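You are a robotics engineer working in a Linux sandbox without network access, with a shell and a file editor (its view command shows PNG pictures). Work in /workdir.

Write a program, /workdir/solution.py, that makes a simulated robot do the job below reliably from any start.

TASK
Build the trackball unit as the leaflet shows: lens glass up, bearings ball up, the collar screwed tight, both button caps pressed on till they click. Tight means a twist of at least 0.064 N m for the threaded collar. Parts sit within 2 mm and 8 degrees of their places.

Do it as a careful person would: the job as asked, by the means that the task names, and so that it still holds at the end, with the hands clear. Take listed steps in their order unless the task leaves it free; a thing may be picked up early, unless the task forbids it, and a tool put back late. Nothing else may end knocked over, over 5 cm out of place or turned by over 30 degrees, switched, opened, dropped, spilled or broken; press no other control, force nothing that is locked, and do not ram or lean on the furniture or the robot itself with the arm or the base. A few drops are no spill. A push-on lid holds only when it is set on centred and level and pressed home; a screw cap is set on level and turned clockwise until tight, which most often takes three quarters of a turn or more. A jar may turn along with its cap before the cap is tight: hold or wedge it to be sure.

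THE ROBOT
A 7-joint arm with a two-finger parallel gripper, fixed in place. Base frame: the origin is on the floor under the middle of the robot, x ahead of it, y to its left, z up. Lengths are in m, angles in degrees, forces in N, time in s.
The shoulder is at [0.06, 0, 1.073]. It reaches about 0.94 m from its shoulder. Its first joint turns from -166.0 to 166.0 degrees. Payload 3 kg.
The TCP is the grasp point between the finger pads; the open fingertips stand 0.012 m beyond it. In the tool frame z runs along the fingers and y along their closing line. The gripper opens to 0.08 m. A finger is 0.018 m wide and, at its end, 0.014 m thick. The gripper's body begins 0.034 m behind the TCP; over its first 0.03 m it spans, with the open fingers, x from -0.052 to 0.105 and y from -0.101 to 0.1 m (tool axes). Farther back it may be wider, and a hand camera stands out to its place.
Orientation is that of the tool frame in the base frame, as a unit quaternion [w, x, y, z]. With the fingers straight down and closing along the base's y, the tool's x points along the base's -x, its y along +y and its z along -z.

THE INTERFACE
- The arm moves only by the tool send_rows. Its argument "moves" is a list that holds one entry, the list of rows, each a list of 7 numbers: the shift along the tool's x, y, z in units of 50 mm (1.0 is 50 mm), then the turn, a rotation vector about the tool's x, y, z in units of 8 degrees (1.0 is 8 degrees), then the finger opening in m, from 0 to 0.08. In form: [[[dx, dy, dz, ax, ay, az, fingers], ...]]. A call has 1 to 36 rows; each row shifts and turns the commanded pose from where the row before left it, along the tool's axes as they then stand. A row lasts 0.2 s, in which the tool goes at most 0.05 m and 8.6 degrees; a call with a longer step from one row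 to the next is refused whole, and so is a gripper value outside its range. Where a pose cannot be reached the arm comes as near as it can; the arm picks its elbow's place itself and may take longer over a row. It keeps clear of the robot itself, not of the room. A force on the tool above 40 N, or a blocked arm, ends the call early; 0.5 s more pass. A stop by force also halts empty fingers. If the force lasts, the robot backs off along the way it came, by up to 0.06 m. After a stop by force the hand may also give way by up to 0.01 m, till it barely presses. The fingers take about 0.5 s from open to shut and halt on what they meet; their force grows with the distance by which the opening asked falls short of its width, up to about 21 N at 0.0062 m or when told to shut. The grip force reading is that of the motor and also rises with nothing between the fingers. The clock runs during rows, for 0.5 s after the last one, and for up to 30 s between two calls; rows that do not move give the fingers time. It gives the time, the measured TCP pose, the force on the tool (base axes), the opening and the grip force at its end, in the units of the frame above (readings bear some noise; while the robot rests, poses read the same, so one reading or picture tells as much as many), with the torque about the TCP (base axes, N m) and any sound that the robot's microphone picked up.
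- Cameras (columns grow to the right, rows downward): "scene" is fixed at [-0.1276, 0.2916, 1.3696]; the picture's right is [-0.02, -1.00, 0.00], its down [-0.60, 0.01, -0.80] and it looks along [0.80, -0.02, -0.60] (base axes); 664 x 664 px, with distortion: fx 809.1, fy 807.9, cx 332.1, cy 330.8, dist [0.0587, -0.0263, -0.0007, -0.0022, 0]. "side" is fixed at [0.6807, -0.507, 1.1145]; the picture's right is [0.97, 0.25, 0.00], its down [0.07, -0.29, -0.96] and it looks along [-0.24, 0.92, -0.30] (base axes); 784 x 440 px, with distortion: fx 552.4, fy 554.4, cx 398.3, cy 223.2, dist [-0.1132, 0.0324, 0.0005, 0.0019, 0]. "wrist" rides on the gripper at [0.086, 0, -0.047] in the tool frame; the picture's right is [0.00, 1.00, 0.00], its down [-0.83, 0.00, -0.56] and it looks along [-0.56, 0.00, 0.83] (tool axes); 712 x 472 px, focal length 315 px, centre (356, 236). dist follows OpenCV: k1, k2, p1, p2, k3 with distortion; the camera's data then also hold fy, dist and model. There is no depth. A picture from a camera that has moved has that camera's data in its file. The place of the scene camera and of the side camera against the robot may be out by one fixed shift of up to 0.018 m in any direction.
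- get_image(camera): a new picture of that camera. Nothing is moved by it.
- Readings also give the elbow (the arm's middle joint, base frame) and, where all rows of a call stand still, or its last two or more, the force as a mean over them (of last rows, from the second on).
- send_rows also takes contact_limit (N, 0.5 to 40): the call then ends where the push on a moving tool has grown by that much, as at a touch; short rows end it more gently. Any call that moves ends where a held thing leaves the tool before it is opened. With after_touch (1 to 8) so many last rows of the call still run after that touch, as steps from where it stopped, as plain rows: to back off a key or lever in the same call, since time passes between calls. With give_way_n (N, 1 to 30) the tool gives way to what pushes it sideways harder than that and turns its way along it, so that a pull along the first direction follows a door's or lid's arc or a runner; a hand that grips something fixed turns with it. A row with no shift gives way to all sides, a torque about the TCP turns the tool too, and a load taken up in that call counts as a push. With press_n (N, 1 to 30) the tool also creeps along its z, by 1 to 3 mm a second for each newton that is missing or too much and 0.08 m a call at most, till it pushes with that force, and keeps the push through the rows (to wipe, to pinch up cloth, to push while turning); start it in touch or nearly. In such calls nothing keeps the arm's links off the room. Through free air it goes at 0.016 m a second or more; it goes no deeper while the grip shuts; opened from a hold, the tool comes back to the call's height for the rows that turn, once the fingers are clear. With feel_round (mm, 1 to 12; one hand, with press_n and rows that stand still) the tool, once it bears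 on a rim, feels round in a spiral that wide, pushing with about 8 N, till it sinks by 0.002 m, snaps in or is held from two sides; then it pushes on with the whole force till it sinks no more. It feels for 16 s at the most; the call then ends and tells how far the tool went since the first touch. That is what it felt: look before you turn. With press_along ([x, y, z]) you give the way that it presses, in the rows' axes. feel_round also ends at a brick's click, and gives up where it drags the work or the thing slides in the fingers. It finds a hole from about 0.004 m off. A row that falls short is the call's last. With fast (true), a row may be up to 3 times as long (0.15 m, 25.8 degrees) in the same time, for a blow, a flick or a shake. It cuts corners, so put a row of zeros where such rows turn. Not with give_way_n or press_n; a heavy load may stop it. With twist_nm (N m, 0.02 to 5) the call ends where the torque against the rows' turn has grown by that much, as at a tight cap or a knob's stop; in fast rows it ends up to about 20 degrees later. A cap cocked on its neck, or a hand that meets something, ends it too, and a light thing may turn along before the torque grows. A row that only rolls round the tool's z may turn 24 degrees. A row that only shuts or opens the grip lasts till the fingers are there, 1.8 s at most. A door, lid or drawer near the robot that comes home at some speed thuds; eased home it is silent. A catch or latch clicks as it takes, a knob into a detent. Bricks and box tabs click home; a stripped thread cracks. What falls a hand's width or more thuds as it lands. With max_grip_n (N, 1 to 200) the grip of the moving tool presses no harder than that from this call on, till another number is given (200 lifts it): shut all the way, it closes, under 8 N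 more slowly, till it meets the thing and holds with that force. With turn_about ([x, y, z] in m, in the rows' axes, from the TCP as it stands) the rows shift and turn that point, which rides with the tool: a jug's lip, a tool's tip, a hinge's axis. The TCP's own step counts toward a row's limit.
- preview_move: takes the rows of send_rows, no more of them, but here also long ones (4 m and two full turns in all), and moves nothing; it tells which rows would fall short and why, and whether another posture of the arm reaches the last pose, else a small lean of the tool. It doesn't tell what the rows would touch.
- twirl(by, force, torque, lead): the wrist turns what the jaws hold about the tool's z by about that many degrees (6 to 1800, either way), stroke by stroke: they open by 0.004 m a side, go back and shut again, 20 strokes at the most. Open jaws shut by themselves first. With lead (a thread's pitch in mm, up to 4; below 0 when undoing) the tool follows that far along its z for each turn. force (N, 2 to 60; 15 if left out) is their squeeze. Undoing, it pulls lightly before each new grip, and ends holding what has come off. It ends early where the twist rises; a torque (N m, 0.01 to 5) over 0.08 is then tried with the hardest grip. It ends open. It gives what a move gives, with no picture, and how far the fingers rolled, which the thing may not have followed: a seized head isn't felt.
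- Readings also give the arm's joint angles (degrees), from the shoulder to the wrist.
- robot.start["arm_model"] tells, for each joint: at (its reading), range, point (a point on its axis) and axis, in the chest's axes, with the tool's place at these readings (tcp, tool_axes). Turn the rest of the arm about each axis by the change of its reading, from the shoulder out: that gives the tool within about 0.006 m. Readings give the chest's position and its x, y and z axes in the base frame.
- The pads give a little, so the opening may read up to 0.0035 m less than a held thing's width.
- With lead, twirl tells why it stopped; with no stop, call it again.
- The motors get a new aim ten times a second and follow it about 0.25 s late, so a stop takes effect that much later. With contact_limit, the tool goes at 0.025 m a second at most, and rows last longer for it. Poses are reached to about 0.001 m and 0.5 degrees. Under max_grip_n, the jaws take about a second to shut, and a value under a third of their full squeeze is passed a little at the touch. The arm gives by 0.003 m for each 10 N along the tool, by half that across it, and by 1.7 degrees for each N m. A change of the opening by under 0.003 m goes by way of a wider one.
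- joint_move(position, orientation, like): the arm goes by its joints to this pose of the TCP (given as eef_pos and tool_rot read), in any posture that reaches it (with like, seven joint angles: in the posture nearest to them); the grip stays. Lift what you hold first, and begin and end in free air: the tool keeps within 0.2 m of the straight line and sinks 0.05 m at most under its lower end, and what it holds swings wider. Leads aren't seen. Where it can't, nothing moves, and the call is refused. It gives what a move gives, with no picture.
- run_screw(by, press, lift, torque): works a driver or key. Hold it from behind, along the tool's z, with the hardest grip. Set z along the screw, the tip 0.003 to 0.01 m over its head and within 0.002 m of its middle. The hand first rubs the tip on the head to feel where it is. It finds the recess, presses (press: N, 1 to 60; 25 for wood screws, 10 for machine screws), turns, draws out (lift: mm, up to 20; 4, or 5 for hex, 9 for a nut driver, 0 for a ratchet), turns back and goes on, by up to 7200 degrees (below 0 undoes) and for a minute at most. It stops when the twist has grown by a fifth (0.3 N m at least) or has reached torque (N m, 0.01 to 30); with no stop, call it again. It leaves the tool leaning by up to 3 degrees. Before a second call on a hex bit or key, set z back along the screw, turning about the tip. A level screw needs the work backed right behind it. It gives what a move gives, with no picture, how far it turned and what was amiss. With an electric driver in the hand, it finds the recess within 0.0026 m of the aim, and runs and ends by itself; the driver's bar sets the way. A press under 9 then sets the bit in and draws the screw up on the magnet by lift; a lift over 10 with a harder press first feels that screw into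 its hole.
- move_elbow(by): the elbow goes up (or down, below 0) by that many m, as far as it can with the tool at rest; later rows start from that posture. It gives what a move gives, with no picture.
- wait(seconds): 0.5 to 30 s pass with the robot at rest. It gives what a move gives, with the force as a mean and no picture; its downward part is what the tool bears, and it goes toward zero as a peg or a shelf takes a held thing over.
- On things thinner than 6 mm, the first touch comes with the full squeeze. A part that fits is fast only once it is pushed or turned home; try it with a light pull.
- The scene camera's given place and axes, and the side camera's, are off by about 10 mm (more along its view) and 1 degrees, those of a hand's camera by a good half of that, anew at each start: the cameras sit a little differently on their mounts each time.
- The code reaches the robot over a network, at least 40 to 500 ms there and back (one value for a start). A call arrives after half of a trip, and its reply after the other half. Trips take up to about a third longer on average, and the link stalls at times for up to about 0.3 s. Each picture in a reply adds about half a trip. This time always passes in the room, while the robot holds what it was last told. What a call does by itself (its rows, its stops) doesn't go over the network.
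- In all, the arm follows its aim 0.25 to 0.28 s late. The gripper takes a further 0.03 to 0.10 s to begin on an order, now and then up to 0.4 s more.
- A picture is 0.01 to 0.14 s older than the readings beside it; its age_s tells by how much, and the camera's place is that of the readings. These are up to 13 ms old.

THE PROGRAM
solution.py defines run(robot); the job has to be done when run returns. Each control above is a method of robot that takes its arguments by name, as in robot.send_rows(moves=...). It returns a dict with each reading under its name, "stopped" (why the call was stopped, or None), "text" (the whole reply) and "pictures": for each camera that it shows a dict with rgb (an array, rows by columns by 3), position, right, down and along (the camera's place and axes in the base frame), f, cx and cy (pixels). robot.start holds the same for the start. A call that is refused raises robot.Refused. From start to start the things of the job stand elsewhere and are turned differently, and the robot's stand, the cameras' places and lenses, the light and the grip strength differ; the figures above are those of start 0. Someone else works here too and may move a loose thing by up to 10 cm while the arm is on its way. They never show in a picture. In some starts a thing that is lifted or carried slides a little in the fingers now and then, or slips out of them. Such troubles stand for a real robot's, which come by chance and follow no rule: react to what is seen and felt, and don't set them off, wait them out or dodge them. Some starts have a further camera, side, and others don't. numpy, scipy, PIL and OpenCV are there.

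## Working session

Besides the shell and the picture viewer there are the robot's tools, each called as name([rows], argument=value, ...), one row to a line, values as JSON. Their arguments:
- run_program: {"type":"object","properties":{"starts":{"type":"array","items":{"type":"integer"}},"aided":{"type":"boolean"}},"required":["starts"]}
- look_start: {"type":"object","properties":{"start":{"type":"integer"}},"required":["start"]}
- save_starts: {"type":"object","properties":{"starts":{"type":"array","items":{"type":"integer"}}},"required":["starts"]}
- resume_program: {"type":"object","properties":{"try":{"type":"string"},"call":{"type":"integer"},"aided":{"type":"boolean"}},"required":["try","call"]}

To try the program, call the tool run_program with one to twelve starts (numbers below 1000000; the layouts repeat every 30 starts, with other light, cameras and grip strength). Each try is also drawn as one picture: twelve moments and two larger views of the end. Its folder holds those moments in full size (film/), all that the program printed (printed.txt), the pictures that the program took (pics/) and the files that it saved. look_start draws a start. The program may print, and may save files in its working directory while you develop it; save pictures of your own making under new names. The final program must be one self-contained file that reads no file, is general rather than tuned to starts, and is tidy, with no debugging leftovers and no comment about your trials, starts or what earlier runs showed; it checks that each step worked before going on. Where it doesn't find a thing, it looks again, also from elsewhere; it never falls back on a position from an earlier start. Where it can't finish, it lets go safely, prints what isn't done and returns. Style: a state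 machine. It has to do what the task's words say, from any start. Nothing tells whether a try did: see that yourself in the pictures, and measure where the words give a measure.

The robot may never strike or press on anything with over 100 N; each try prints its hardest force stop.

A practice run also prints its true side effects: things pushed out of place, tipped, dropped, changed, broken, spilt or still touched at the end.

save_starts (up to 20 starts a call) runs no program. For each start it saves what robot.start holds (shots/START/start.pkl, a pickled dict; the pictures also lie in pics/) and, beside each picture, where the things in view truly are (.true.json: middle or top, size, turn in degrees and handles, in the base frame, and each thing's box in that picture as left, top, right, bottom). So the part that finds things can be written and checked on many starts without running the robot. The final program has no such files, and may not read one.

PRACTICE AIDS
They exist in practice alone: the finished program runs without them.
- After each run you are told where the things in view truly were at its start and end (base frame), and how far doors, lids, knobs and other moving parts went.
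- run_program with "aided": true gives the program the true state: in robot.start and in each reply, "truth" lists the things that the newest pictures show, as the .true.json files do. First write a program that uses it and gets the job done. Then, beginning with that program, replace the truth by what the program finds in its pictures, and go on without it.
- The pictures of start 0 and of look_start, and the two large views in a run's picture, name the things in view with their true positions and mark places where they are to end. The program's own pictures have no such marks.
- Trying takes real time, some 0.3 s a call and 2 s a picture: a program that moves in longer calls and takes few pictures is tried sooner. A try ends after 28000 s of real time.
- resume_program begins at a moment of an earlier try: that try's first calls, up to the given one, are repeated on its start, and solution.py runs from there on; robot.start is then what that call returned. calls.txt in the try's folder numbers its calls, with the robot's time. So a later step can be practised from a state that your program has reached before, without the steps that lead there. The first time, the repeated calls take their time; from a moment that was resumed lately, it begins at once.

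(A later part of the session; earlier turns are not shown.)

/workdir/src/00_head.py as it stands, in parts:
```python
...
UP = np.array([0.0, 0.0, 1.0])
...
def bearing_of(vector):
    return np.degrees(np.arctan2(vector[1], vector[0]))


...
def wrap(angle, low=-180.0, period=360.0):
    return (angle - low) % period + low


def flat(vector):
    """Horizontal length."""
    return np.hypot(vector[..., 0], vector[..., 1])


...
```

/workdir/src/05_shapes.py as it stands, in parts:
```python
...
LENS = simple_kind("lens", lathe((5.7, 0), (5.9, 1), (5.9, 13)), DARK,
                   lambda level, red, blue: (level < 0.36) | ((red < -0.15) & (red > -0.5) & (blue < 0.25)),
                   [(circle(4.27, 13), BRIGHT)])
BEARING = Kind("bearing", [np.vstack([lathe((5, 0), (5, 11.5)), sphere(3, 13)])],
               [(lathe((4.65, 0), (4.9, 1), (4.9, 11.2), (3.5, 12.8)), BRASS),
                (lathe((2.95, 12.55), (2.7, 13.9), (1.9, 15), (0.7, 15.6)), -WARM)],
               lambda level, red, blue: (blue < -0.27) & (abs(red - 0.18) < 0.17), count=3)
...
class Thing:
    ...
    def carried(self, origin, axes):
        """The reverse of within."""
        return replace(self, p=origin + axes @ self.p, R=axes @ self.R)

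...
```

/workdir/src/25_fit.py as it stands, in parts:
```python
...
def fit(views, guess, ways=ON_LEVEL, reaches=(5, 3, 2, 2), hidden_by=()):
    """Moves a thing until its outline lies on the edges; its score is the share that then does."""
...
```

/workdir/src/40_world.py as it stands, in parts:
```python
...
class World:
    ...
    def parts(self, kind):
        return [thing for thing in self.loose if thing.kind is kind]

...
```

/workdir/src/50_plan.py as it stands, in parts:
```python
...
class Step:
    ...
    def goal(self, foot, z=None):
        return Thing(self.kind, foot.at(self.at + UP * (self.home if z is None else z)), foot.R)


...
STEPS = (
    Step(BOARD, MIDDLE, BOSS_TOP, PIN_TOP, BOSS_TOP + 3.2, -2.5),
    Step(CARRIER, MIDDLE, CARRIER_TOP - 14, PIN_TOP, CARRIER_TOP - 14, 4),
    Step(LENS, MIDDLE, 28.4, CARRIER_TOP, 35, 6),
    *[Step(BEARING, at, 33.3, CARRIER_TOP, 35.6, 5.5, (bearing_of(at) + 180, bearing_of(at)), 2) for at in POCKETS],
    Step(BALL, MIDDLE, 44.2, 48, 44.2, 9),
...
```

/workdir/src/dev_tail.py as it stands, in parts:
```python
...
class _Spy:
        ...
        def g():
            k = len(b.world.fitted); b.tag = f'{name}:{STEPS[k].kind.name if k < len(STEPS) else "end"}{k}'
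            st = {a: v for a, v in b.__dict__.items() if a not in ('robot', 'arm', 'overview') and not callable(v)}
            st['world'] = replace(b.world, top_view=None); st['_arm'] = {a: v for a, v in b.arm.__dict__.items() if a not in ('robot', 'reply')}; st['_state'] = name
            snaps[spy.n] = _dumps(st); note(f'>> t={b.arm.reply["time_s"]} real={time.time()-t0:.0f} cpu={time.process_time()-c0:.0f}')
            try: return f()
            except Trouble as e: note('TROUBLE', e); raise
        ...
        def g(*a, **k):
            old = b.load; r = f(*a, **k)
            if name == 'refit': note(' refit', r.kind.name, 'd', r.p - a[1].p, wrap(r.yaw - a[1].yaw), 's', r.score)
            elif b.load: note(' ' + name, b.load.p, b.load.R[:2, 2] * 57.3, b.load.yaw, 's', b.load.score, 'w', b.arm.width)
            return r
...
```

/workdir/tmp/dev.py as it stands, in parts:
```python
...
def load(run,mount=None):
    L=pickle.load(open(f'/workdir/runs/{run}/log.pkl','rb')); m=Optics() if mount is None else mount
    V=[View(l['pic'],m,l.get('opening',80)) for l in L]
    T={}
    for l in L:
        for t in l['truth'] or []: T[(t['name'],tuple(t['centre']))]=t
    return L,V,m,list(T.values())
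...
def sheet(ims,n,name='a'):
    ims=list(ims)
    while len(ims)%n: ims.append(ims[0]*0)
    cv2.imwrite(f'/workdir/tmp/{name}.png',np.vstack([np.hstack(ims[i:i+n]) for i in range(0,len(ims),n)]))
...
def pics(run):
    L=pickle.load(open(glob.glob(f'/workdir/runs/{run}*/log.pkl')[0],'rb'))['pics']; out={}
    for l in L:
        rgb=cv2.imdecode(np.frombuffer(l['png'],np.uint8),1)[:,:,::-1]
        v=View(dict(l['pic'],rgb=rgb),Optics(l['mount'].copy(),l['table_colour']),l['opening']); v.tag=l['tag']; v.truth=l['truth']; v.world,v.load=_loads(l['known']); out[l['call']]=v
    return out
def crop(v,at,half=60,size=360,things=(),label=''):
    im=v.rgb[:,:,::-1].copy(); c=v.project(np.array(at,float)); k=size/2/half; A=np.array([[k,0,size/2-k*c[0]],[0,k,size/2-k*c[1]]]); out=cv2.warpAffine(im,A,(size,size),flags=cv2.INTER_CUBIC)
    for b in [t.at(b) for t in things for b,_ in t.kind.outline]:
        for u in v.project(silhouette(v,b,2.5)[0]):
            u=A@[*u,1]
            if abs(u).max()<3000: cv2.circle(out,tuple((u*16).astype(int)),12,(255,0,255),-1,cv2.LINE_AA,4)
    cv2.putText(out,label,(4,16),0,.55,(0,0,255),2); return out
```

View /workdir/tmp/a.png

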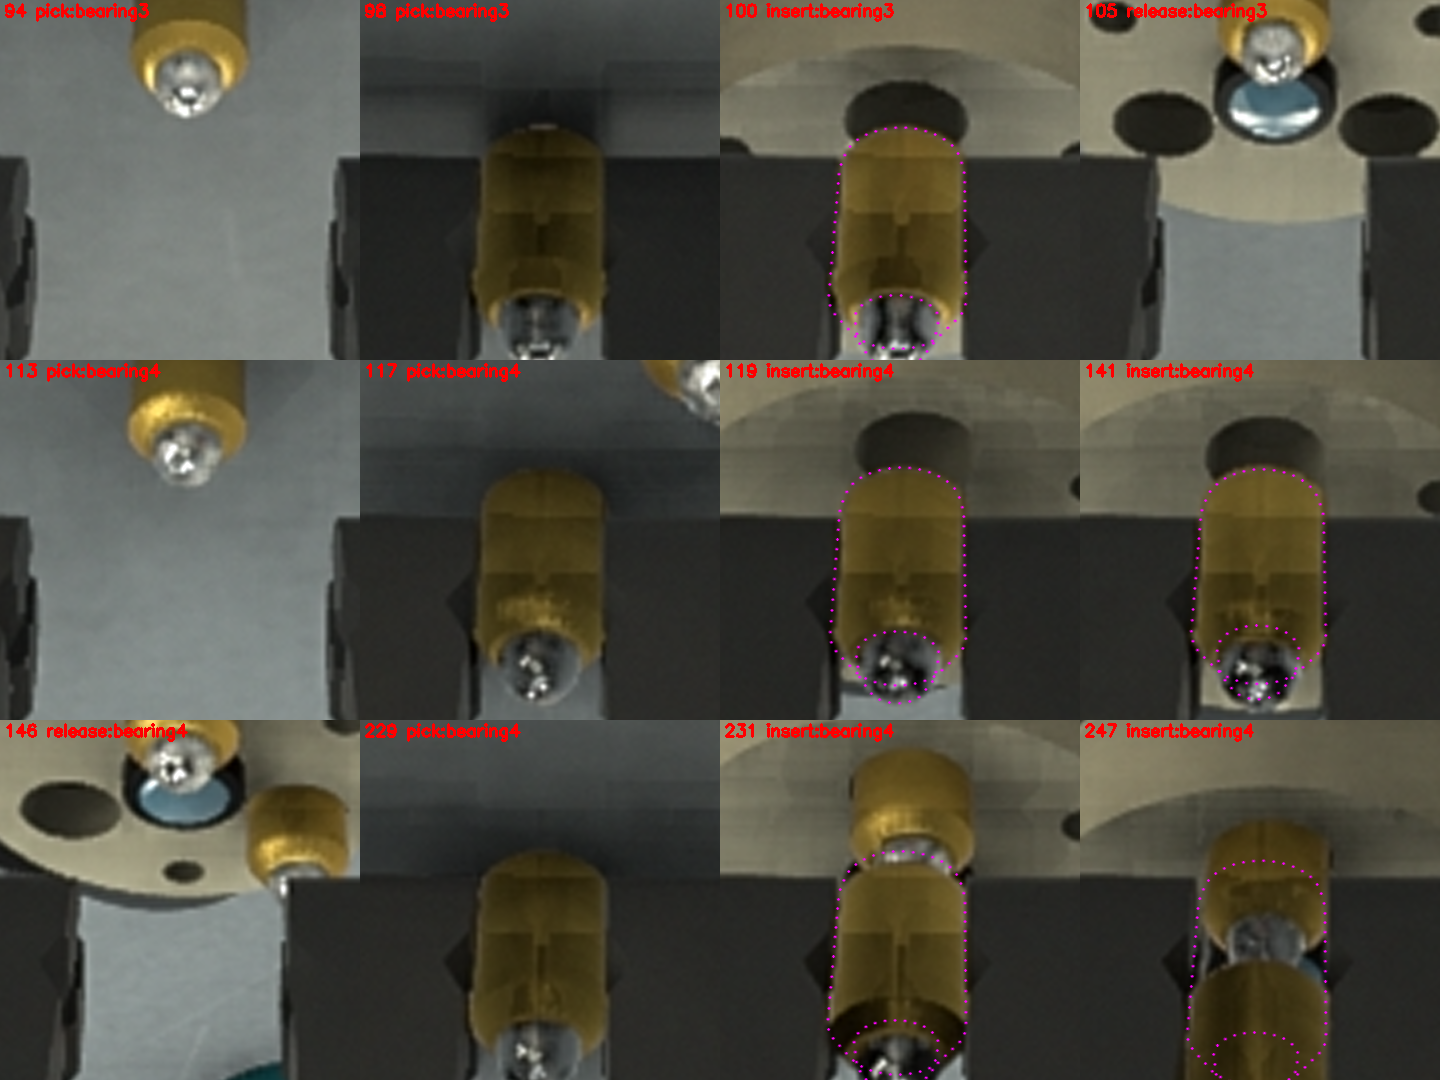

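```bash
cd /workdir && python3 - <<'E'
exec(open('/workdir/tmp/dev.py').read())
P=pics('018_start0')
for c in [117,119,141,146,153]:
    v=P[c]; print(c,v.tcp)
    for t in v.truth or []: print('   ',t)
E
```

```text
117 [418.74 272.02 759.29]
    {'name': 'weighted foot', 'centre': [0.545, 0.311, 0.757], 'size': [0.128, 0.076, 0.035], 'yaw': -52.0, 'tilt': 0, 'foot_top_z': [0.74, 0.775]}
    {'name': 'blue sensor board', 'centre': [0.545, 0.311, 0.766], 'size': [0.044, 0.044, 0.005], 'yaw': -52.0, 'tilt': 0, 'foot_top_z': [0.764, 0.769]}
    {'name': 'bearing carrier', 'centre': [0.545, 0.311, 0.772], 'size': [0.044, 0.044, 0.014], 'yaw': -52.0, 'tilt': 0, 'foot_top_z': [0.765, 0.779]}
    {'name': 'lens barrel', 'centre': [0.545, 0.311, 0.775], 'size': [0.012, 0.012, 0.014], 'yaw': 66.0, 'tilt': 0, 'foot_top_z': [0.769, 0.782]}
    {'name': 'ball bearing unit', 'centre': [0.397, 0.292, 0.748], 'size': [0.01, 0.01, 0.016], 'yaw': -163.0, 'tilt': 0, 'foot_top_z': [0.74, 0.756]}
    {'name': 'ball bearing unit', 'centre': [0.556, 0.32, 0.782], 'size': [0.01, 0.01, 0.016], 'yaw': 9.0, 'tilt': 0, 'foot_top_z': [0.773, 0.79]}
    {'name': 'ball bearing unit', 'centre': [0.42, 0.271, 0.748], 'size': [0.01, 0.01, 0.016], 'yaw': 106.0, 'tilt': 0, 'foot_top_z': [0.74, 0.756]}
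    {'name': 'red ball', 'centre': [0.364, 0.368, 0.757], 'size': [0.034, 0.034, 0.034], 'yaw': 116.0, 'tilt': 0, 'foot_top_z': [0.74, 0.774]}
    {'name': 'threaded collar', 'centre': [0.718, 0.269, 0.766], 'size': [0.054, 0.054, 0.052], 'yaw': 57.0, 'tilt': 0, 'foot_top_z': [0.74, 0.792]}
    {'name': 'button cap', 'centre': [0.759, 0.098, 0.746], 'size': [0.02, 0.04, 0.012], 'yaw': -60.0, 'tilt': 0, 'foot_top_z': [0.74, 0.752]}
    {'name': 'button cap', 'centre': [0.641, 0.374, 0.746], 'size': [0.02, 0.04, 0.012], 'yaw': 42.0, 'tilt': 0, 'foot_top_z': [0.74, 0.752]}
    {'name': 'small parts tray', 'centre': [0.446, 0.468, 0.746], 'size': [0.18, 0.15, 0.013], 'yaw': -42.0, 'tilt': 0, 'foot_top_z': [0.74, 0.753]}
    {'name': 'leaflet', 'centre': [0.734, 0.487, 0.873], 'size': [0.42, 0.193, 0.265], 'yaw': -50.0, 'tilt': 0, 'foot_top_z': [0.74, 1.005]}
119 [531.34 316.51 803.09]
    {'name': 'weighted foot', 'centre': [0.545, 0.311, 0.757], 'size': [0.128, 0.076, 0.035], 'yaw': -52.0, 'tilt': 0, 'foot_top_z': [0.74, 0.775]}
    {'name': 'blue sensor board', 'centre': [0.545, 0.311, 0.766], 'size': [0.044, 0.044, 0.005], 'yaw': -52.0, 'tilt': 0, 'foot_top_z': [0.764, 0.769]}
    {'name': 'bearing carrier', 'centre': [0.545, 0.311, 0.772], 'size': [0.044, 0.044, 0.014], 'yaw': -52.0, 'tilt': 0, 'foot_top_z': [0.765, 0.779]}
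    {'name': 'lens barrel', 'centre': [0.545, 0.311, 0.775], 'size': [0.012, 0.012, 0.014], 'yaw': 66.0, 'tilt': 0, 'foot_top_z': [0.769, 0.782]}
    {'name': 'ball bearing unit', 'centre': [0.397, 0.292, 0.748], 'size': [0.01, 0.01, 0.016], 'yaw': -163.0, 'tilt': 0, 'foot_top_z': [0.74, 0.756]}
    {'name': 'ball bearing unit', 'centre': [0.556, 0.32, 0.782], 'size': [0.01, 0.01, 0.016], 'yaw': 9.0, 'tilt': 0, 'foot_top_z': [0.773, 0.79]}
    {'name': 'ball bearing unit', 'centre': [0.533, 0.316, 0.792], 'size': [0.01, 0.01, 0.016], 'yaw': 104.0, 'tilt': 0, 'foot_top_z': [0.784, 0.8]}
    {'name': 'red ball', 'centre': [0.364, 0.368, 0.757], 'size': [0.034, 0.034, 0.034], 'yaw': 116.0, 'tilt': 0, 'foot_top_z': [0.74, 0.774]}
    {'name': 'threaded collar', 'centre': [0.718, 0.269, 0.766], 'size': [0.054, 0.054, 0.052], 'yaw': 57.0, 'tilt': 0, 'foot_top_z': [0.74, 0.792]}
    {'name': 'button cap', 'centre': [0.759, 0.098, 0.746], 'size': [0.02, 0.04, 0.012], 'yaw': -60.0, 'tilt': 0, 'foot_top_z': [0.74, 0.752]}
    {'name': 'button cap', 'centre': [0.641, 0.374, 0.746], 'size': [0.02, 0.04, 0.012], 'yaw': 42.0, 'tilt': 0, 'foot_top_z': [0.74, 0.752]}
    {'name': 'small parts tray', 'centre': [0.446, 0.468, 0.746], 'size': [0.18, 0.15, 0.013], 'yaw': -42.0, 'tilt': 0, 'foot_top_z': [0.74, 0.753]}
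    {'name': 'leaflet', 'centre': [0.734, 0.487, 0.873], 'size': [0.42, 0.193, 0.265], 'yaw': -50.0, 'tilt': 0, 'foot_top_z': [0.74, 1.005]}
141 [531.01 317.5  804.18]
    {'name': 'weighted foot', 'centre': [0.545, 0.311, 0.757], 'size': [0.128, 0.076, 0.035], 'yaw': -52.0, 'tilt': 0, 'foot_top_z': [0.74, 0.775]}
    {'name': 'blue sensor board', 'centre': [0.545, 0.311, 0.766], 'size': [0.044, 0.044, 0.005], 'yaw': -53.0, 'tilt': 0, 'foot_top_z': [0.764, 0.769]}
    {'name': 'bearing carrier', 'centre': [0.545, 0.311, 0.772], 'size': [0.044, 0.044, 0.014], 'yaw': -53.0, 'tilt': 0, 'foot_top_z': [0.765, 0.779]}
    {'name': 'lens barrel', 'centre': [0.545, 0.311, 0.775], 'size': [0.012, 0.012, 0.014], 'yaw': 65.0, 'tilt': 0, 'foot_top_z': [0.769, 0.782]}
    {'name': 'ball bearing unit', 'centre': [0.397, 0.292, 0.748], 'size': [0.01, 0.01, 0.016], 'yaw': -163.0, 'tilt': 0, 'foot_top_z': [0.74, 0.756]}
    {'name': 'ball bearing unit', 'centre': [0.555, 0.319, 0.782], 'size': [0.01, 0.01, 0.016], 'yaw': 8.0, 'tilt': 0, 'foot_top_z': [0.773, 0.79]}
    {'name': 'ball bearing unit', 'centre': [0.532, 0.317, 0.793], 'size': [0.01, 0.01, 0.016], 'yaw': 103.0, 'tilt': 10, 'foot_top_z': [0.784, 0.802]}
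    {'name': 'red ball', 'centre': [0.364, 0.368, 0.757], 'size': [0.034, 0.034, 0.034], 'yaw': 116.0, 'tilt': 0, 'foot_top_z': [0.74, 0.774]}
    {'name': 'threaded collar', 'centre': [0.718, 0.269, 0.766], 'size': [0.054, 0.054, 0.052], 'yaw': 57.0, 'tilt': 0, 'foot_top_z': [0.74, 0.792]}
    {'name': 'button cap', 'centre': [0.759, 0.098, 0.746], 'size': [0.02, 0.04, 0.012], 'yaw': -60.0, 'tilt': 0, 'foot_top_z': [0.74, 0.752]}
    {'name': 'button cap', 'centre': [0.641, 0.374, 0.746], 'size': [0.02, 0.04, 0.012], 'yaw': 42.0, 'tilt': 0, 'foot_top_z': [0.74, 0.752]}
    {'name': 'small parts tray', 'centre': [0.446, 0.468, 0.746], 'size': [0.18, 0.15, 0.013], 'yaw': -42.0, 'tilt': 0, 'foot_top_z': [0.74, 0.753]}
    {'name': 'leaflet', 'centre': [0.734, 0.487, 0.873], 'size': [0.42, 0.193, 0.265], 'yaw': -50.0, 'tilt': 0, 'foot_top_z': [0.74, 1.005]}
146 [529.12 318.34 815.71]
    {'name': 'weighted foot', 'centre': [0.545, 0.311, 0.757], 'size': [0.128, 0.076, 0.035], 'yaw': -52.0, 'tilt': 0, 'foot_top_z': [0.74, 0.775]}
    {'name': 'blue sensor board', 'centre': [0.545, 0.311, 0.766], 'size': [0.044, 0.044, 0.005], 'yaw': -53.0, 'tilt': 0, 'foot_top_z': [0.764, 0.769]}
    {'name': 'bearing carrier', 'centre': [0.545, 0.311, 0.772], 'size': [0.044, 0.044, 0.014], 'yaw': -53.0, 'tilt': 0, 'foot_top_z': [0.765, 0.779]}
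    {'name': 'lens barrel', 'centre': [0.545, 0.311, 0.775], 'size': [0.012, 0.012, 0.014], 'yaw': 65.0, 'tilt': 0, 'foot_top_z': [0.769, 0.782]}
    {'name': 'ball bearing unit', 'centre': [0.397, 0.292, 0.748], 'size': [0.01, 0.01, 0.016], 'yaw': -163.0, 'tilt': 0, 'foot_top_z': [0.74, 0.756]}
    {'name': 'ball bearing unit', 'centre': [0.555, 0.319, 0.782], 'size': [0.01, 0.01, 0.016], 'yaw': 8.0, 'tilt': 0, 'foot_top_z': [0.773, 0.79]}
    {'name': 'ball bearing unit', 'centre': [0.533, 0.316, 0.782], 'size': [0.01, 0.01, 0.016], 'yaw': 103.0, 'tilt': 0, 'foot_top_z': [0.773, 0.79]}
    {'name': 'red ball', 'centre': [0.364, 0.368, 0.757], 'size': [0.034, 0.034, 0.034], 'yaw': 116.0, 'tilt': 0, 'foot_top_z': [0.74, 0.774]}
    {'name': 'threaded collar', 'centre': [0.718, 0.269, 0.766], 'size': [0.054, 0.054, 0.052], 'yaw': 57.0, 'tilt': 0, 'foot_top_z': [0.74, 0.792]}
    {'name': 'button cap', 'centre': [0.759, 0.098, 0.746], 'size': [0.02, 0.04, 0.012], 'yaw': -60.0, 'tilt': 0, 'foot_top_z': [0.74, 0.752]}
    {'name': 'button cap', 'centre': [0.641, 0.374, 0.746], 'size': [0.02, 0.04, 0.012], 'yaw': 42.0, 'tilt': 0, 'foot_top_z': [0.74, 0.752]}
    {'name': 'small parts tray', 'centre': [0.446, 0.468, 0.746], 'size': [0.18, 0.15, 0.013], 'yaw': -42.0, 'tilt': 0, 'foot_top_z': [0.74, 0.753]}
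    {'name': 'leaflet', 'centre': [0.734, 0.487, 0.873], 'size': [0.42, 0.193, 0.265], 'yaw': -50.0, 'tilt': 0, 'foot_top_z': [0.74, 1.005]}
153 [524.92 321.44 849.03]
    {'name': 'weighted foot', 'centre': [0.545, 0.311, 0.757], 'size': [0.128, 0.076, 0.035], 'yaw': -52.0, 'tilt': 0, 'foot_top_z': [0.74, 0.775]}
    {'name': 'blue sensor board', 'centre': [0.545, 0.311, 0.766], 'size': [0.044, 0.044, 0.005], 'yaw': -53.0, 'tilt': 0, 'foot_top_z': [0.764, 0.769]}
    {'name': 'bearing carrier', 'centre': [0.545, 0.311, 0.772], 'size': [0.044, 0.044, 0.014], 'yaw': -53.0, 'tilt': 0, 'foot_top_z': [0.765, 0.779]}
    {'name': 'lens barrel', 'centre': [0.545, 0.311, 0.775], 'size': [0.012, 0.012, 0.014], 'yaw': 65.0, 'tilt': 0, 'foot_top_z': [0.769, 0.782]}
    {'name': 'ball bearing unit', 'centre': [0.397, 0.292, 0.748], 'size': [0.01, 0.01, 0.016], 'yaw': -163.0, 'tilt': 0, 'foot_top_z': [0.74, 0.756]}
    {'name': 'ball bearing unit', 'centre': [0.555, 0.319, 0.782], 'size': [0.01, 0.01, 0.016], 'yaw': 8.0, 'tilt': 0, 'foot_top_z': [0.773, 0.79]}
    {'name': 'ball bearing unit', 'centre': [0.533, 0.316, 0.782], 'size': [0.01, 0.01, 0.016], 'yaw': 103.0, 'tilt': 0, 'foot_top_z': [0.773, 0.79]}
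    {'name': 'red ball', 'centre': [0.364, 0.368, 0.757], 'size': [0.034, 0.034, 0.034], 'yaw': 116.0, 'tilt': 0, 'foot_top_z': [0.74, 0.774]}
    {'name': 'threaded collar', 'centre': [0.718, 0.269, 0.766], 'size': [0.054, 0.054, 0.052], 'yaw': 57.0, 'tilt': 0, 'foot_top_z': [0.74, 0.792]}
    {'name': 'button cap', 'centre': [0.759, 0.098, 0.746], 'size': [0.02, 0.04, 0.012], 'yaw': -60.0, 'tilt': 0, 'foot_top_z': [0.74, 0.752]}
    {'name': 'button cap', 'centre': [0.641, 0.374, 0.746], 'size': [0.02, 0.04, 0.012], 'yaw': 42.0, 'tilt': 0, 'foot_top_z': [0.74, 0.752]}
    {'name': 'small parts tray', 'centre': [0.446, 0.468, 0.746], 'size': [0.18, 0.15, 0.013], 'yaw': -42.0, 'tilt': 0, 'foot_top_z': [0.74, 0.753]}
    {'name': 'leaflet', 'centre': [0.734, 0.487, 0.873], 'size': [0.42, 0.193, 0.265], 'yaw': -50.0, 'tilt': 0, 'foot_top_z': [0.74, 1.005]}
```

```bash
cd /workdir && cat > tmp/slides.py <<'E'
exec(open('/workdir/tmp/dev.py').read())
NM={'board':'board','carrier':'carrier','lens':'lens','bearing':'ball bearing','ball':'red ball','collar':'collar','orange cap':'cap','white cap':'cap'}
for run in sys.argv[1:]:
    P=pics(run)
    for c,v in P.items():
        if v.opening>60 or not v.truth: continue
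        k=v.tag.split(':')[1].rstrip('0123456789')
        if k not in NM: continue
        ts=[t for t in v.truth if NM[k] in t['name']]
        if not ts: continue
        t=min(ts,key=lambda t:np.linalg.norm(np.array(t['centre'])*1000-v.tcp))
        l=(np.array(t['centre'])*1000-v.tcp)@v.tool_axes
        if np.linalg.norm(l)<25 and abs(l[1])<3 and v.tag.split(':')[0] in('pick','insert','put_aside','experiment'): print(run,c,v.tag,l.round(1),'tilt',t['tilt'],'yaw',round(wrap(t['yaw']-bearing_of(v.tool_axes[:,0]))),'w',v.opening.__round__(1))
E
python3 tmp/slides.py 016 018_start0
```

```text
016 34 pick:board0 [-0.5  0.  21.8] tilt 0 yaw 90 w 56.0
016 42 pick:board0 [-0.4 -0.1  8.6] tilt 0 yaw 90 w 43.1
016 44 insert:board0 [-1.3 -0.2  7.8] tilt 0 yaw 90 w 43.1
016 66 pick:carrier1 [-0.2 -0.4 10. ] tilt 0 yaw 0 w 43.9
016 68 insert:carrier1 [-0.5 -0.   9.7] tilt 0 yaw 0 w 43.9
016 94 pick:lens2 [-0.5 -0.1 12.4] tilt 0 yaw -150 w 11.2
016 96 insert:lens2 [ 0.3 -0.4 12.2] tilt 0 yaw -151 w 11.2
016 120 pick:bearing3 [-2.8 -0.1 10.9] tilt 0 yaw 84 w 8.9
016 122 insert:bearing3 [-3.5 -0.2 10.8] tilt 0 yaw 84 w 8.9
016 130 insert:bearing3 [-2.5 -0.1 10.2] tilt 0 yaw 84 w 8.9
016 138 insert:bearing3 [-3.  -0.3 10.6] tilt 0 yaw 84 w 8.9
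016 162 pick:bearing4 [-2.8 -0.4 10.8] tilt 0 yaw 36 w 8.8
016 164 insert:bearing4 [-2.4  0.3 10.4] tilt 0 yaw 36 w 8.8
016 170 insert:bearing4 [-2.8  0.2 10.5] tilt 0 yaw 36 w 8.8
016 178 insert:bearing4 [-2.  -0.1  9.9] tilt 0 yaw 36 w 8.8
016 200 pick:bearing5 [-3.6  0.6 11.2] tilt 0 yaw 92 w 8.6
016 202 insert:bearing5 [-3.8  0.4 10.2] tilt 0 yaw 92 w 8.6
016 208 insert:bearing5 [-3.8 -0.5 10.5] tilt 0 yaw 94 w 8.6
016 233 pick:ball6 [ 1.1 -0.1  4.2] tilt 3 yaw -104 w 32.7
016 235 insert:ball6 [0.9 0.  4.6] tilt 3 yaw -104 w 32.7
016 243 insert:ball6 [1.4 0.1 3.8] tilt 5 yaw -104 w 32.7
016 251 insert:ball6 [ 0.7 -0.1  4. ] tilt 7 yaw -104 w 32.7
016 274 pick:collar7 [-0.3  0.3  8.7] tilt 0 yaw -163 w 53.6
016 276 insert:collar7 [ 0.4 -0.3  8.9] tilt 0 yaw -164 w 53.6
016 333 pick:orange cap8 [-4.2 -0.  11.4] tilt 0 yaw 1 w 38.9
016 335 pick:orange cap8 [-4.3 -0.2 11. ] tilt 0 yaw 0 w 38.9
016 354 pick:orange cap8 [-0.3 -0.4 11.7] tilt 0 yaw 1 w 38.9
016 356 insert:orange cap8 [-0.6  0.5 11.5] tilt 0 yaw 1 w 38.9
016 381 pick:white cap9 [-1.  0. 11.] tilt 0 yaw 179 w 39.0
018_start0 32 pick:board0 [-0.2 -0.8 22.6] tilt 0 yaw 90 w 55.8
018_start0 36 pick:board0 [-0.3 -0.2  7.6] tilt 0 yaw 90 w 43.0
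018_start0 38 insert:board0 [-0.4 -0.   7.4] tilt 0 yaw 90 w 43.0
018_start0 42 insert:board0 [-0.4  0.   6.9] tilt 0 yaw 90 w 43.0
018_start0 46 insert:board0 [0.6 0.1 6.8] tilt 1 yaw 90 w 43.0
018_start0 62 pick:carrier1 [-0.7 -0.3  8.7] tilt 0 yaw 0 w 43.6
018_start0 64 insert:carrier1 [-1.3  0.   8.3] tilt 0 yaw -1 w 43.6
018_start0 80 pick:lens2 [ 0.6  0.  10.6] tilt 0 yaw -151 w 11.2
018_start0 82 insert:lens2 [ 0.5  0.7 10.1] tilt 0 yaw -151 w 11.2
018_start0 98 pick:bearing3 [-2.9  0.5  9.8] tilt 0 yaw -29 w 9.2
018_start0 100 insert:bearing3 [-3.1  0.2  9.4] tilt 0 yaw -29 w 9.2
018_start0 117 pick:bearing4 [-1.5 -0.6 11.3] tilt 0 yaw -54 w 8.8
018_start0 119 insert:bearing4 [-1.7  0.1 11.1] tilt 0 yaw -54 w 8.8
018_start0 141 insert:bearing4 [-1.8 -0.1 11.1] tilt 10 yaw -55 w 8.8
018_start0 229 pick:bearing4 [-1.7  0.3  9.2] tilt 0 yaw 36 w 9.2
018_start0 231 insert:bearing4 [-1.9  0.2  8.1] tilt 1 yaw 35 w 9.3
018_start0 247 insert:bearing4 [-2.  -0.3 -0.1] tilt 2 yaw 33 w 9.3
018_start0 249 put_aside:bearing4 [-1.6  0.2 -0.2] tilt 1 yaw 34 w 9.3
018_start0 251 put_aside:bearing4 [-1.4 -0.   0.1] tilt 1 yaw 33 w 9.3
018_start0 253 put_aside:bearing4 [-1.6 -0.1 -0.5] tilt 1 yaw 33 w 9.3
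```

```bash
cd /workdir && python3 - <<'E'
exec(open('/workdir/tmp/dev.py').read())
P=pics('018_start0')
ims=[]
for c,k in [(105,3),(146,4),(149,4),(151,4),(153,4),(231,4)]:
    v=P[c]; g=STEPS[k].goal(v.world.foot)
    ims.append(crop(v,g.middle+UP*3,28,things=[g],label=f'{c} {v.tag}'))
for c in [89,94,113,225,108,110]:
    c=min(P,key=lambda k:abs(k-c)); v=P[c]
    t=min(v.world.parts(BEARING),key=lambda t:flat(t.p-v.tcp)); t=fit([v],t)
    ims.append(crop(v,t.middle,28,things=[t],label=f'{c} {t.score:.2f}'))
sheet(ims,4)
E
```

```text
(no output)
```

View /workdir/tmp/a.png

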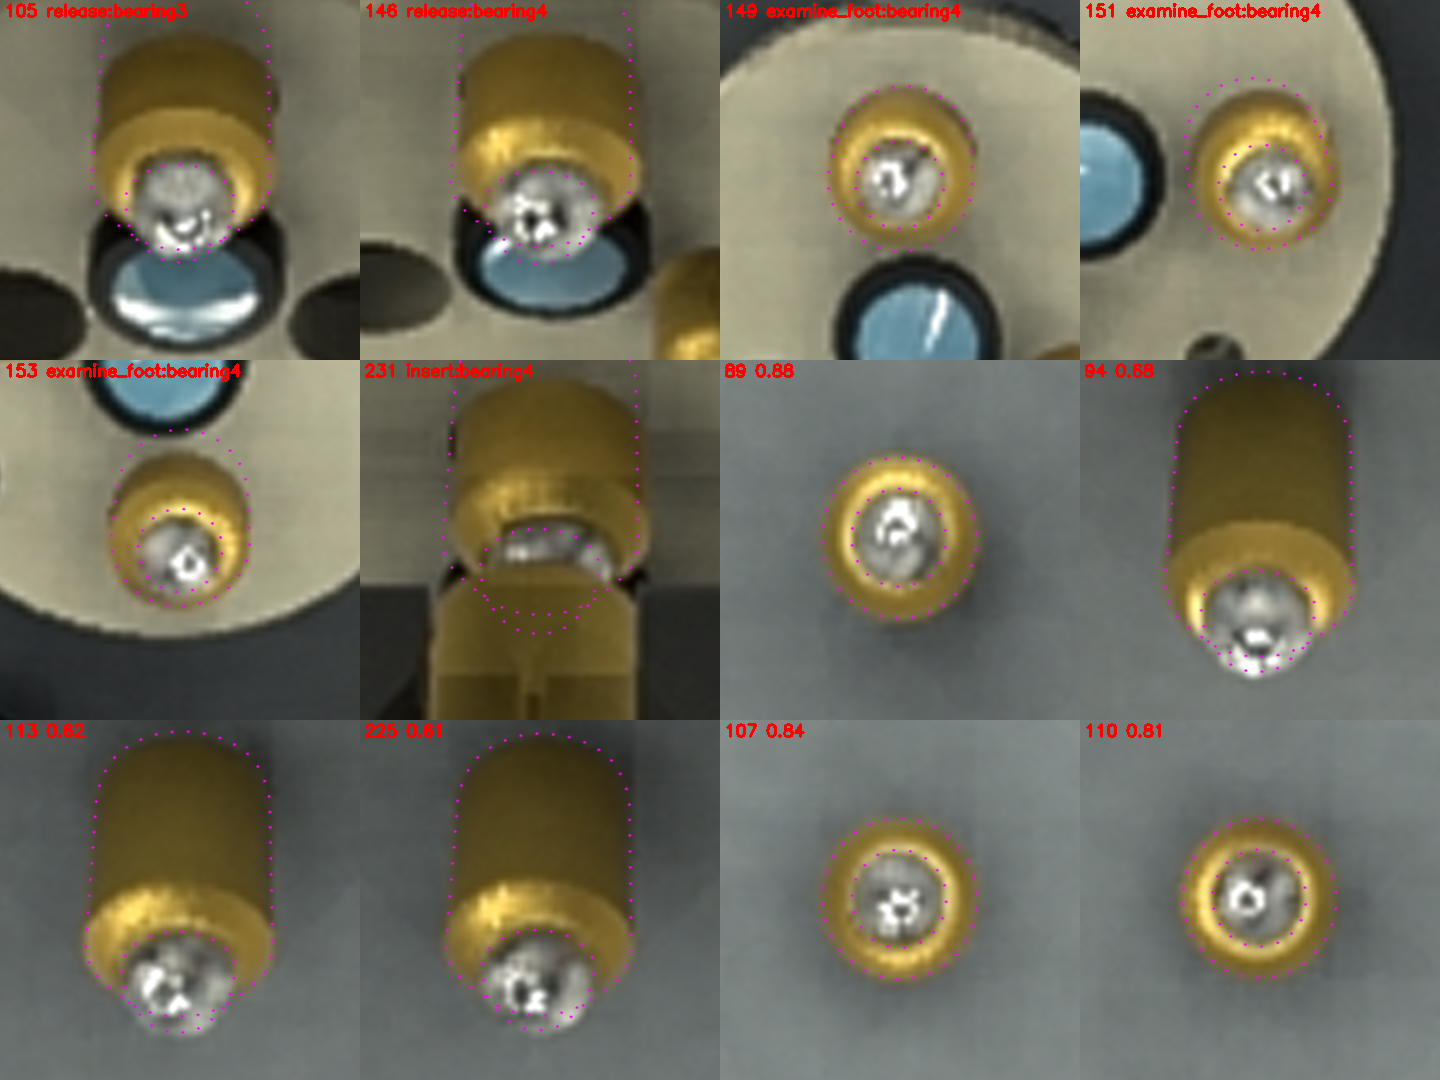

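```bash
cd /workdir && python3 - <<'E'
exec(open('/workdir/tmp/dev.py').read())
P=pics('018_start0'); Q=pics('016')
ims=[]
for v,c in [(P[76],76),(P[80],80),(P[82],82),(P[87],87),(Q[94],94),(Q[96],96)]:
    th=[]
    if c in(80,82): th=[P[82].load.carried(v.tcp,v.tool_axes)]
    if c==76: th=[fit([v],v.world.parts(LENS)[0])]
    if c==87: th=[STEPS[2].goal(v.world.foot)]
    ims.append(crop(v,v.tcp+v.tool_axes[:,2]*(12 if c not in(76,87) else 32),36,size=480,things=th,label=f'{c} {v.tag}'))
sheet(ims,3)
E
```

```text
(no output)
```

View /workdir/tmp/a.png

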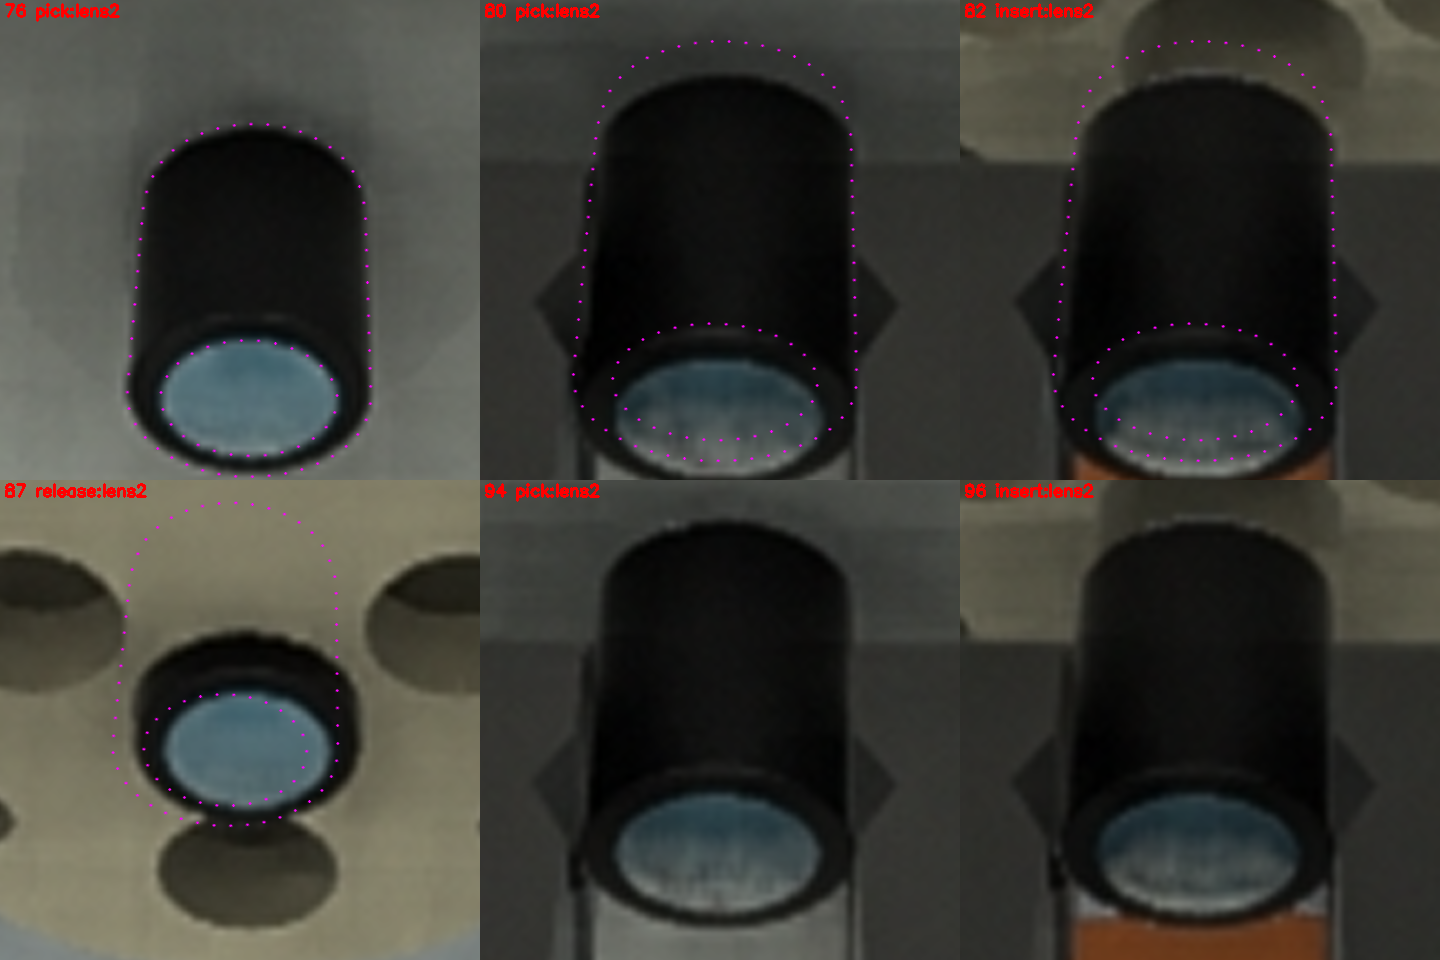

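```bash
cd /workdir && awk '$1>=74 && $1<=120' runs/018_start0/calls.log | cut -c1-150; python3 - <<'E'
exec(open('/workdir/tmp/dev.py').read())
P=pics('018_start0')
for c in (76,80,82,94,98,100,113,117,119):
    v=P[c]; print(c,v.tcp,v.world.table,[ (t.p) for t in v.world.parts(LENS)], [ (t['centre'],t['foot_top_z']) for t in v.truth if 'lens' in t['name']], v.optics.mount)
E
```

```text
74 pick:lens2 1 {} 141.2 [384.9, 416.3, 814.6] [-0.7, 0.4, 0.6] [-0.01, 0.0, -0.02] 0.0538 0.0 []
75 pick:lens2 29 {} 147.8 [407.8, 432.1, 779.3] [0.4, -0.8, -0.3] [0.0, 0.0, 0.01] 0.0233 0.1 ['mean force: [0.36, 0.23, -0.16]']
77 pick:lens2 1 {} 148.8 [407.3, 433.1, 775.3] [-0.1, 0.5, -0.3] [0.03, -0.01, 0.0] 0.0233 0.0 []
78 pick:lens2 6 {'contact_limit': 4} 150.6 [407.4, 433.1, 762.6] [0.1, 0.2, 0.5] [-0.01, -0.01, 0.01] 0.0233 0.1 []
79 pick:lens2 1 {} 151.6 [407.3, 433.1, 762.5] [0.8, 0.4, 0.1] [-0.02, -0.02, 0.0] 0.0112 20.8 ['mean force: [0.07, -0.1, 0.08]']
81 insert:lens2 21 {} 156.7 [545.5, 309.9, 802.2] [-0.4, -0.2, 0.1] [0.0, -0.02, 0.0] 0.0112 20.6 ['mean force: [0.13, 0.01, -0.16]']
83 insert:lens2 5 {} 158.5 [544.3, 311.1, 795.2] [0.0, -0.1, -0.3] [0.0, -0.04, 0.0] 0.0112 21.1 ['mean force: [0.48, 0.01, 0.06]']
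84 insert:lens2 4 {} 159.9 [544.5, 311.0, 793.2] [0.6, 0.4, -0.1] [0.02, 0.01, 0.01] 0.0112 21.3 ['mean force: [-0.23, 0.33, -0.08]']
85 release:lens2 1 {} 160.9 [544.5, 311.0, 793.3] [0.6, -0.6, 0.3] [0.01, -0.02, 0.03] 0.0172 0.0 ['mean force: [0.11, -0.19, -0.04]']
86 release:lens2 5 {} 162.6 [543.6, 310.2, 813.0] [0.1, 0.5, -0.9] [0.0, -0.01, -0.01] 0.0172 0.1 ['mean force: [-0.01, -0.1, 0.09]']
88 find_part:bearing3 9 {} 165.3 [600.9, 245.2, 814.9] [0.6, 0.1, -0.6] [0.01, 0.01, 0.03] 0.0172 0.0 ['mean force: [0.38, -0.27, 0.0]']
90 find_part:bearing3 18 {} 169.7 [509.0, 256.7, 815.1] [0.3, -0.8, -0.6] [-0.03, 0.03, 0.01] 0.0172 0.0 ['mean force: [-0.39, 0.22, 0.05]']
92 pick:bearing3 1 {} 171.4 [508.9, 256.7, 815.1] [-0.9, -0.5, -0.8] [0.01, -0.01, -0.02] 0.0172 0.0 []
93 pick:bearing3 18 {} 175.8 [549.9, 204.9, 778.2] [-0.3, -0.7, -0.4] [0.02, 0.03, 0.01] 0.0221 0.0 ['mean force: [-0.07, -0.12, -0.54]']
95 pick:bearing3 1 {} 176.8 [550.6, 205.6, 773.2] [0.8, 0.3, 0.4] [-0.01, -0.01, -0.01] 0.0221 0.1 []
96 pick:bearing3 7 {'contact_limit': 4} 178.8 [550.7, 205.3, 757.9] [-1.1, 0.5, -0.1] [-0.01, 0.02, -0.01] 0.0221 0.3 []
97 pick:bearing3 1 {} 179.8 [550.7, 205.2, 758.0] [-0.5, 0.0, -0.4] [0.0, -0.01, 0.0] 0.0092 20.8 ['mean force: [0.38, 0.27, -0.16]']
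99 insert:bearing3 17 {} 184.0 [557.4, 320.7, 801.3] [0.3, 0.3, -0.3] [0.04, -0.01, 0.03] 0.0092 21.1 ['mean force: [0.18, -0.21, -0.05]']
101 insert:bearing3 5 {} 185.9 [557.5, 320.8, 796.6] [-0.1, -1.1, 0.0] [0.02, -0.02, 0.03] 0.0092 20.4 ['mean force: [-0.16, 0.0, 0.04]']
102 insert:bearing3 4 {} 187.3 [557.4, 320.7, 793.2] [-0.4, -0.3, -0.8] [0.0, 0.0, 0.01] 0.0092 20.8 ['mean force: [0.31, 0.13, -0.04]']
103 release:bearing3 1 {} 188.6 [557.4, 320.7, 793.2] [-0.6, 0.5, 0.3] [0.01, 0.01, 0.02] 0.0152 0.0 ['mean force: [-0.04, -0.08, 0.0]']
104 release:bearing3 5 {} 190.2 [557.3, 321.3, 815.8] [-0.3, 0.0, -1.3] [-0.01, 0.0, -0.01] 0.0152 0.1 ['mean force: [0.09, -0.01, 0.18]']
106 find_part:bearing4 12 {} 193.8 [367.5, 231.1, 815.4] [-0.8, 0.3, -0.2] [-0.01, 0.0, -0.03] 0.0152 0.1 ['mean force: [-0.14, -0.3, -0.26]']
108 find_part:bearing4 36 {} 201.8 [460.4, 217.5, 815.9] [0.6, -0.9, 0.9] [0.04, 0.01, 0.0] 0.0152 0.1 []
109 find_part:bearing4 4 {} 203.2 [460.2, 217.7, 815.9] [0.5, -0.5, 0.3] [0.01, -0.03, -0.03] 0.0152 0.0 ['mean force: [-0.06, -0.17, 0.27]']
111 pick:bearing4 1 {} 204.9 [460.3, 217.7, 815.9] [-0.8, -0.6, 0.7] [-0.03, 0.0, -0.02] 0.0152 0.1 []
112 pick:bearing4 11 {} 207.9 [417.7, 271.0, 777.7] [1.0, 0.0, -0.4] [-0.02, 0.01, -0.03] 0.0218 0.0 ['mean force: [0.0, 0.05, -0.35]']
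114 pick:bearing4 1 {} 208.9 [418.4, 271.3, 772.8] [0.2, 0.3, 0.0] [-0.02, -0.02, 0.03] 0.0218 0.1 []
115 pick:bearing4 6 {'contact_limit': 4} 210.8 [418.3, 272.1, 759.3] [0.1, 0.1, 0.5] [0.03, 0.01, -0.06] 0.0218 0.0 []
116 pick:bearing4 1 {} 211.8 [418.3, 272.0, 759.4] [0.1, 0.3, -0.5] [0.03, -0.02, 0.01] 0.0088 21.1 ['mean force: [0.15, -0.11, -0.08]']
118 insert:bearing4 17 {} 216.0 [531.2, 316.2, 802.7] [-0.9, 0.2, -0.1] [-0.02, 0.01, 0.0] 0.0088 21.5 ['mean force: [0.26, -0.09, -0.3]']
120 insert:bearing4 5 {} 217.9 [531.2, 318.7, 798.6] [0.2, -0.3, -0.1] [-0.04, -0.02, -0.02] 0.0088 20.5 ['mean force: [0.06, 0.08, 0.21]']
76 [407.9  432.15 779.46] 740.6263266450079 [array([407.77, 432.61, 744.63])] [([0.408, 0.433, 0.751], [0.744, 0.757])] [ 2.63  0.71  3.76 -0.19  0.12 -0.64]
80 [407.46 433.37 762.63] 740.6263266450079 [array([407.77, 432.61, 744.63])] [([0.407, 0.433, 0.752], [0.745, 0.759])] [ 2.63  0.71  3.76 -0.19  0.12 -0.64]
82 [545.79 309.79 802.12] 740.6263266450079 [] [([0.545, 0.31, 0.792], [0.785, 0.799])] [ 2.63  0.71  3.76 -0.19  0.12 -0.64]
94 [549.81 204.75 777.94] 740.6263266450079 [] [([0.544, 0.311, 0.776], [0.769, 0.782])] [ 2.63  0.71  3.76 -0.19  0.12 -0.64]
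98 [550.91 205.26 757.83] 740.6263266450079 [] [([0.544, 0.311, 0.776], [0.769, 0.782])] [ 2.63  0.71  3.76 -0.19  0.12 -0.64]
100 [557.29 321.   801.46] 740.6263266450079 [] [([0.544, 0.311, 0.776], [0.769, 0.782])] [ 2.63  0.71  3.76 -0.19  0.12 -0.64]
113 [417.94 271.21 777.69] 740.6263266450079 [] [([0.545, 0.311, 0.775], [0.769, 0.782])] [ 2.63  0.71  3.76 -0.19  0.12 -0.64]
117 [418.74 272.02 759.29] 740.6263266450079 [] [([0.545, 0.311, 0.775], [0.769, 0.782])] [ 2.63  0.71  3.76 -0.19  0.12 -0.64]
119 [531.34 316.51 803.09] 740.6263266450079 [] [([0.545, 0.311, 0.775], [0.769, 0.782])] [ 2.63  0.71  3.76 -0.19  0.12 -0.64]
```

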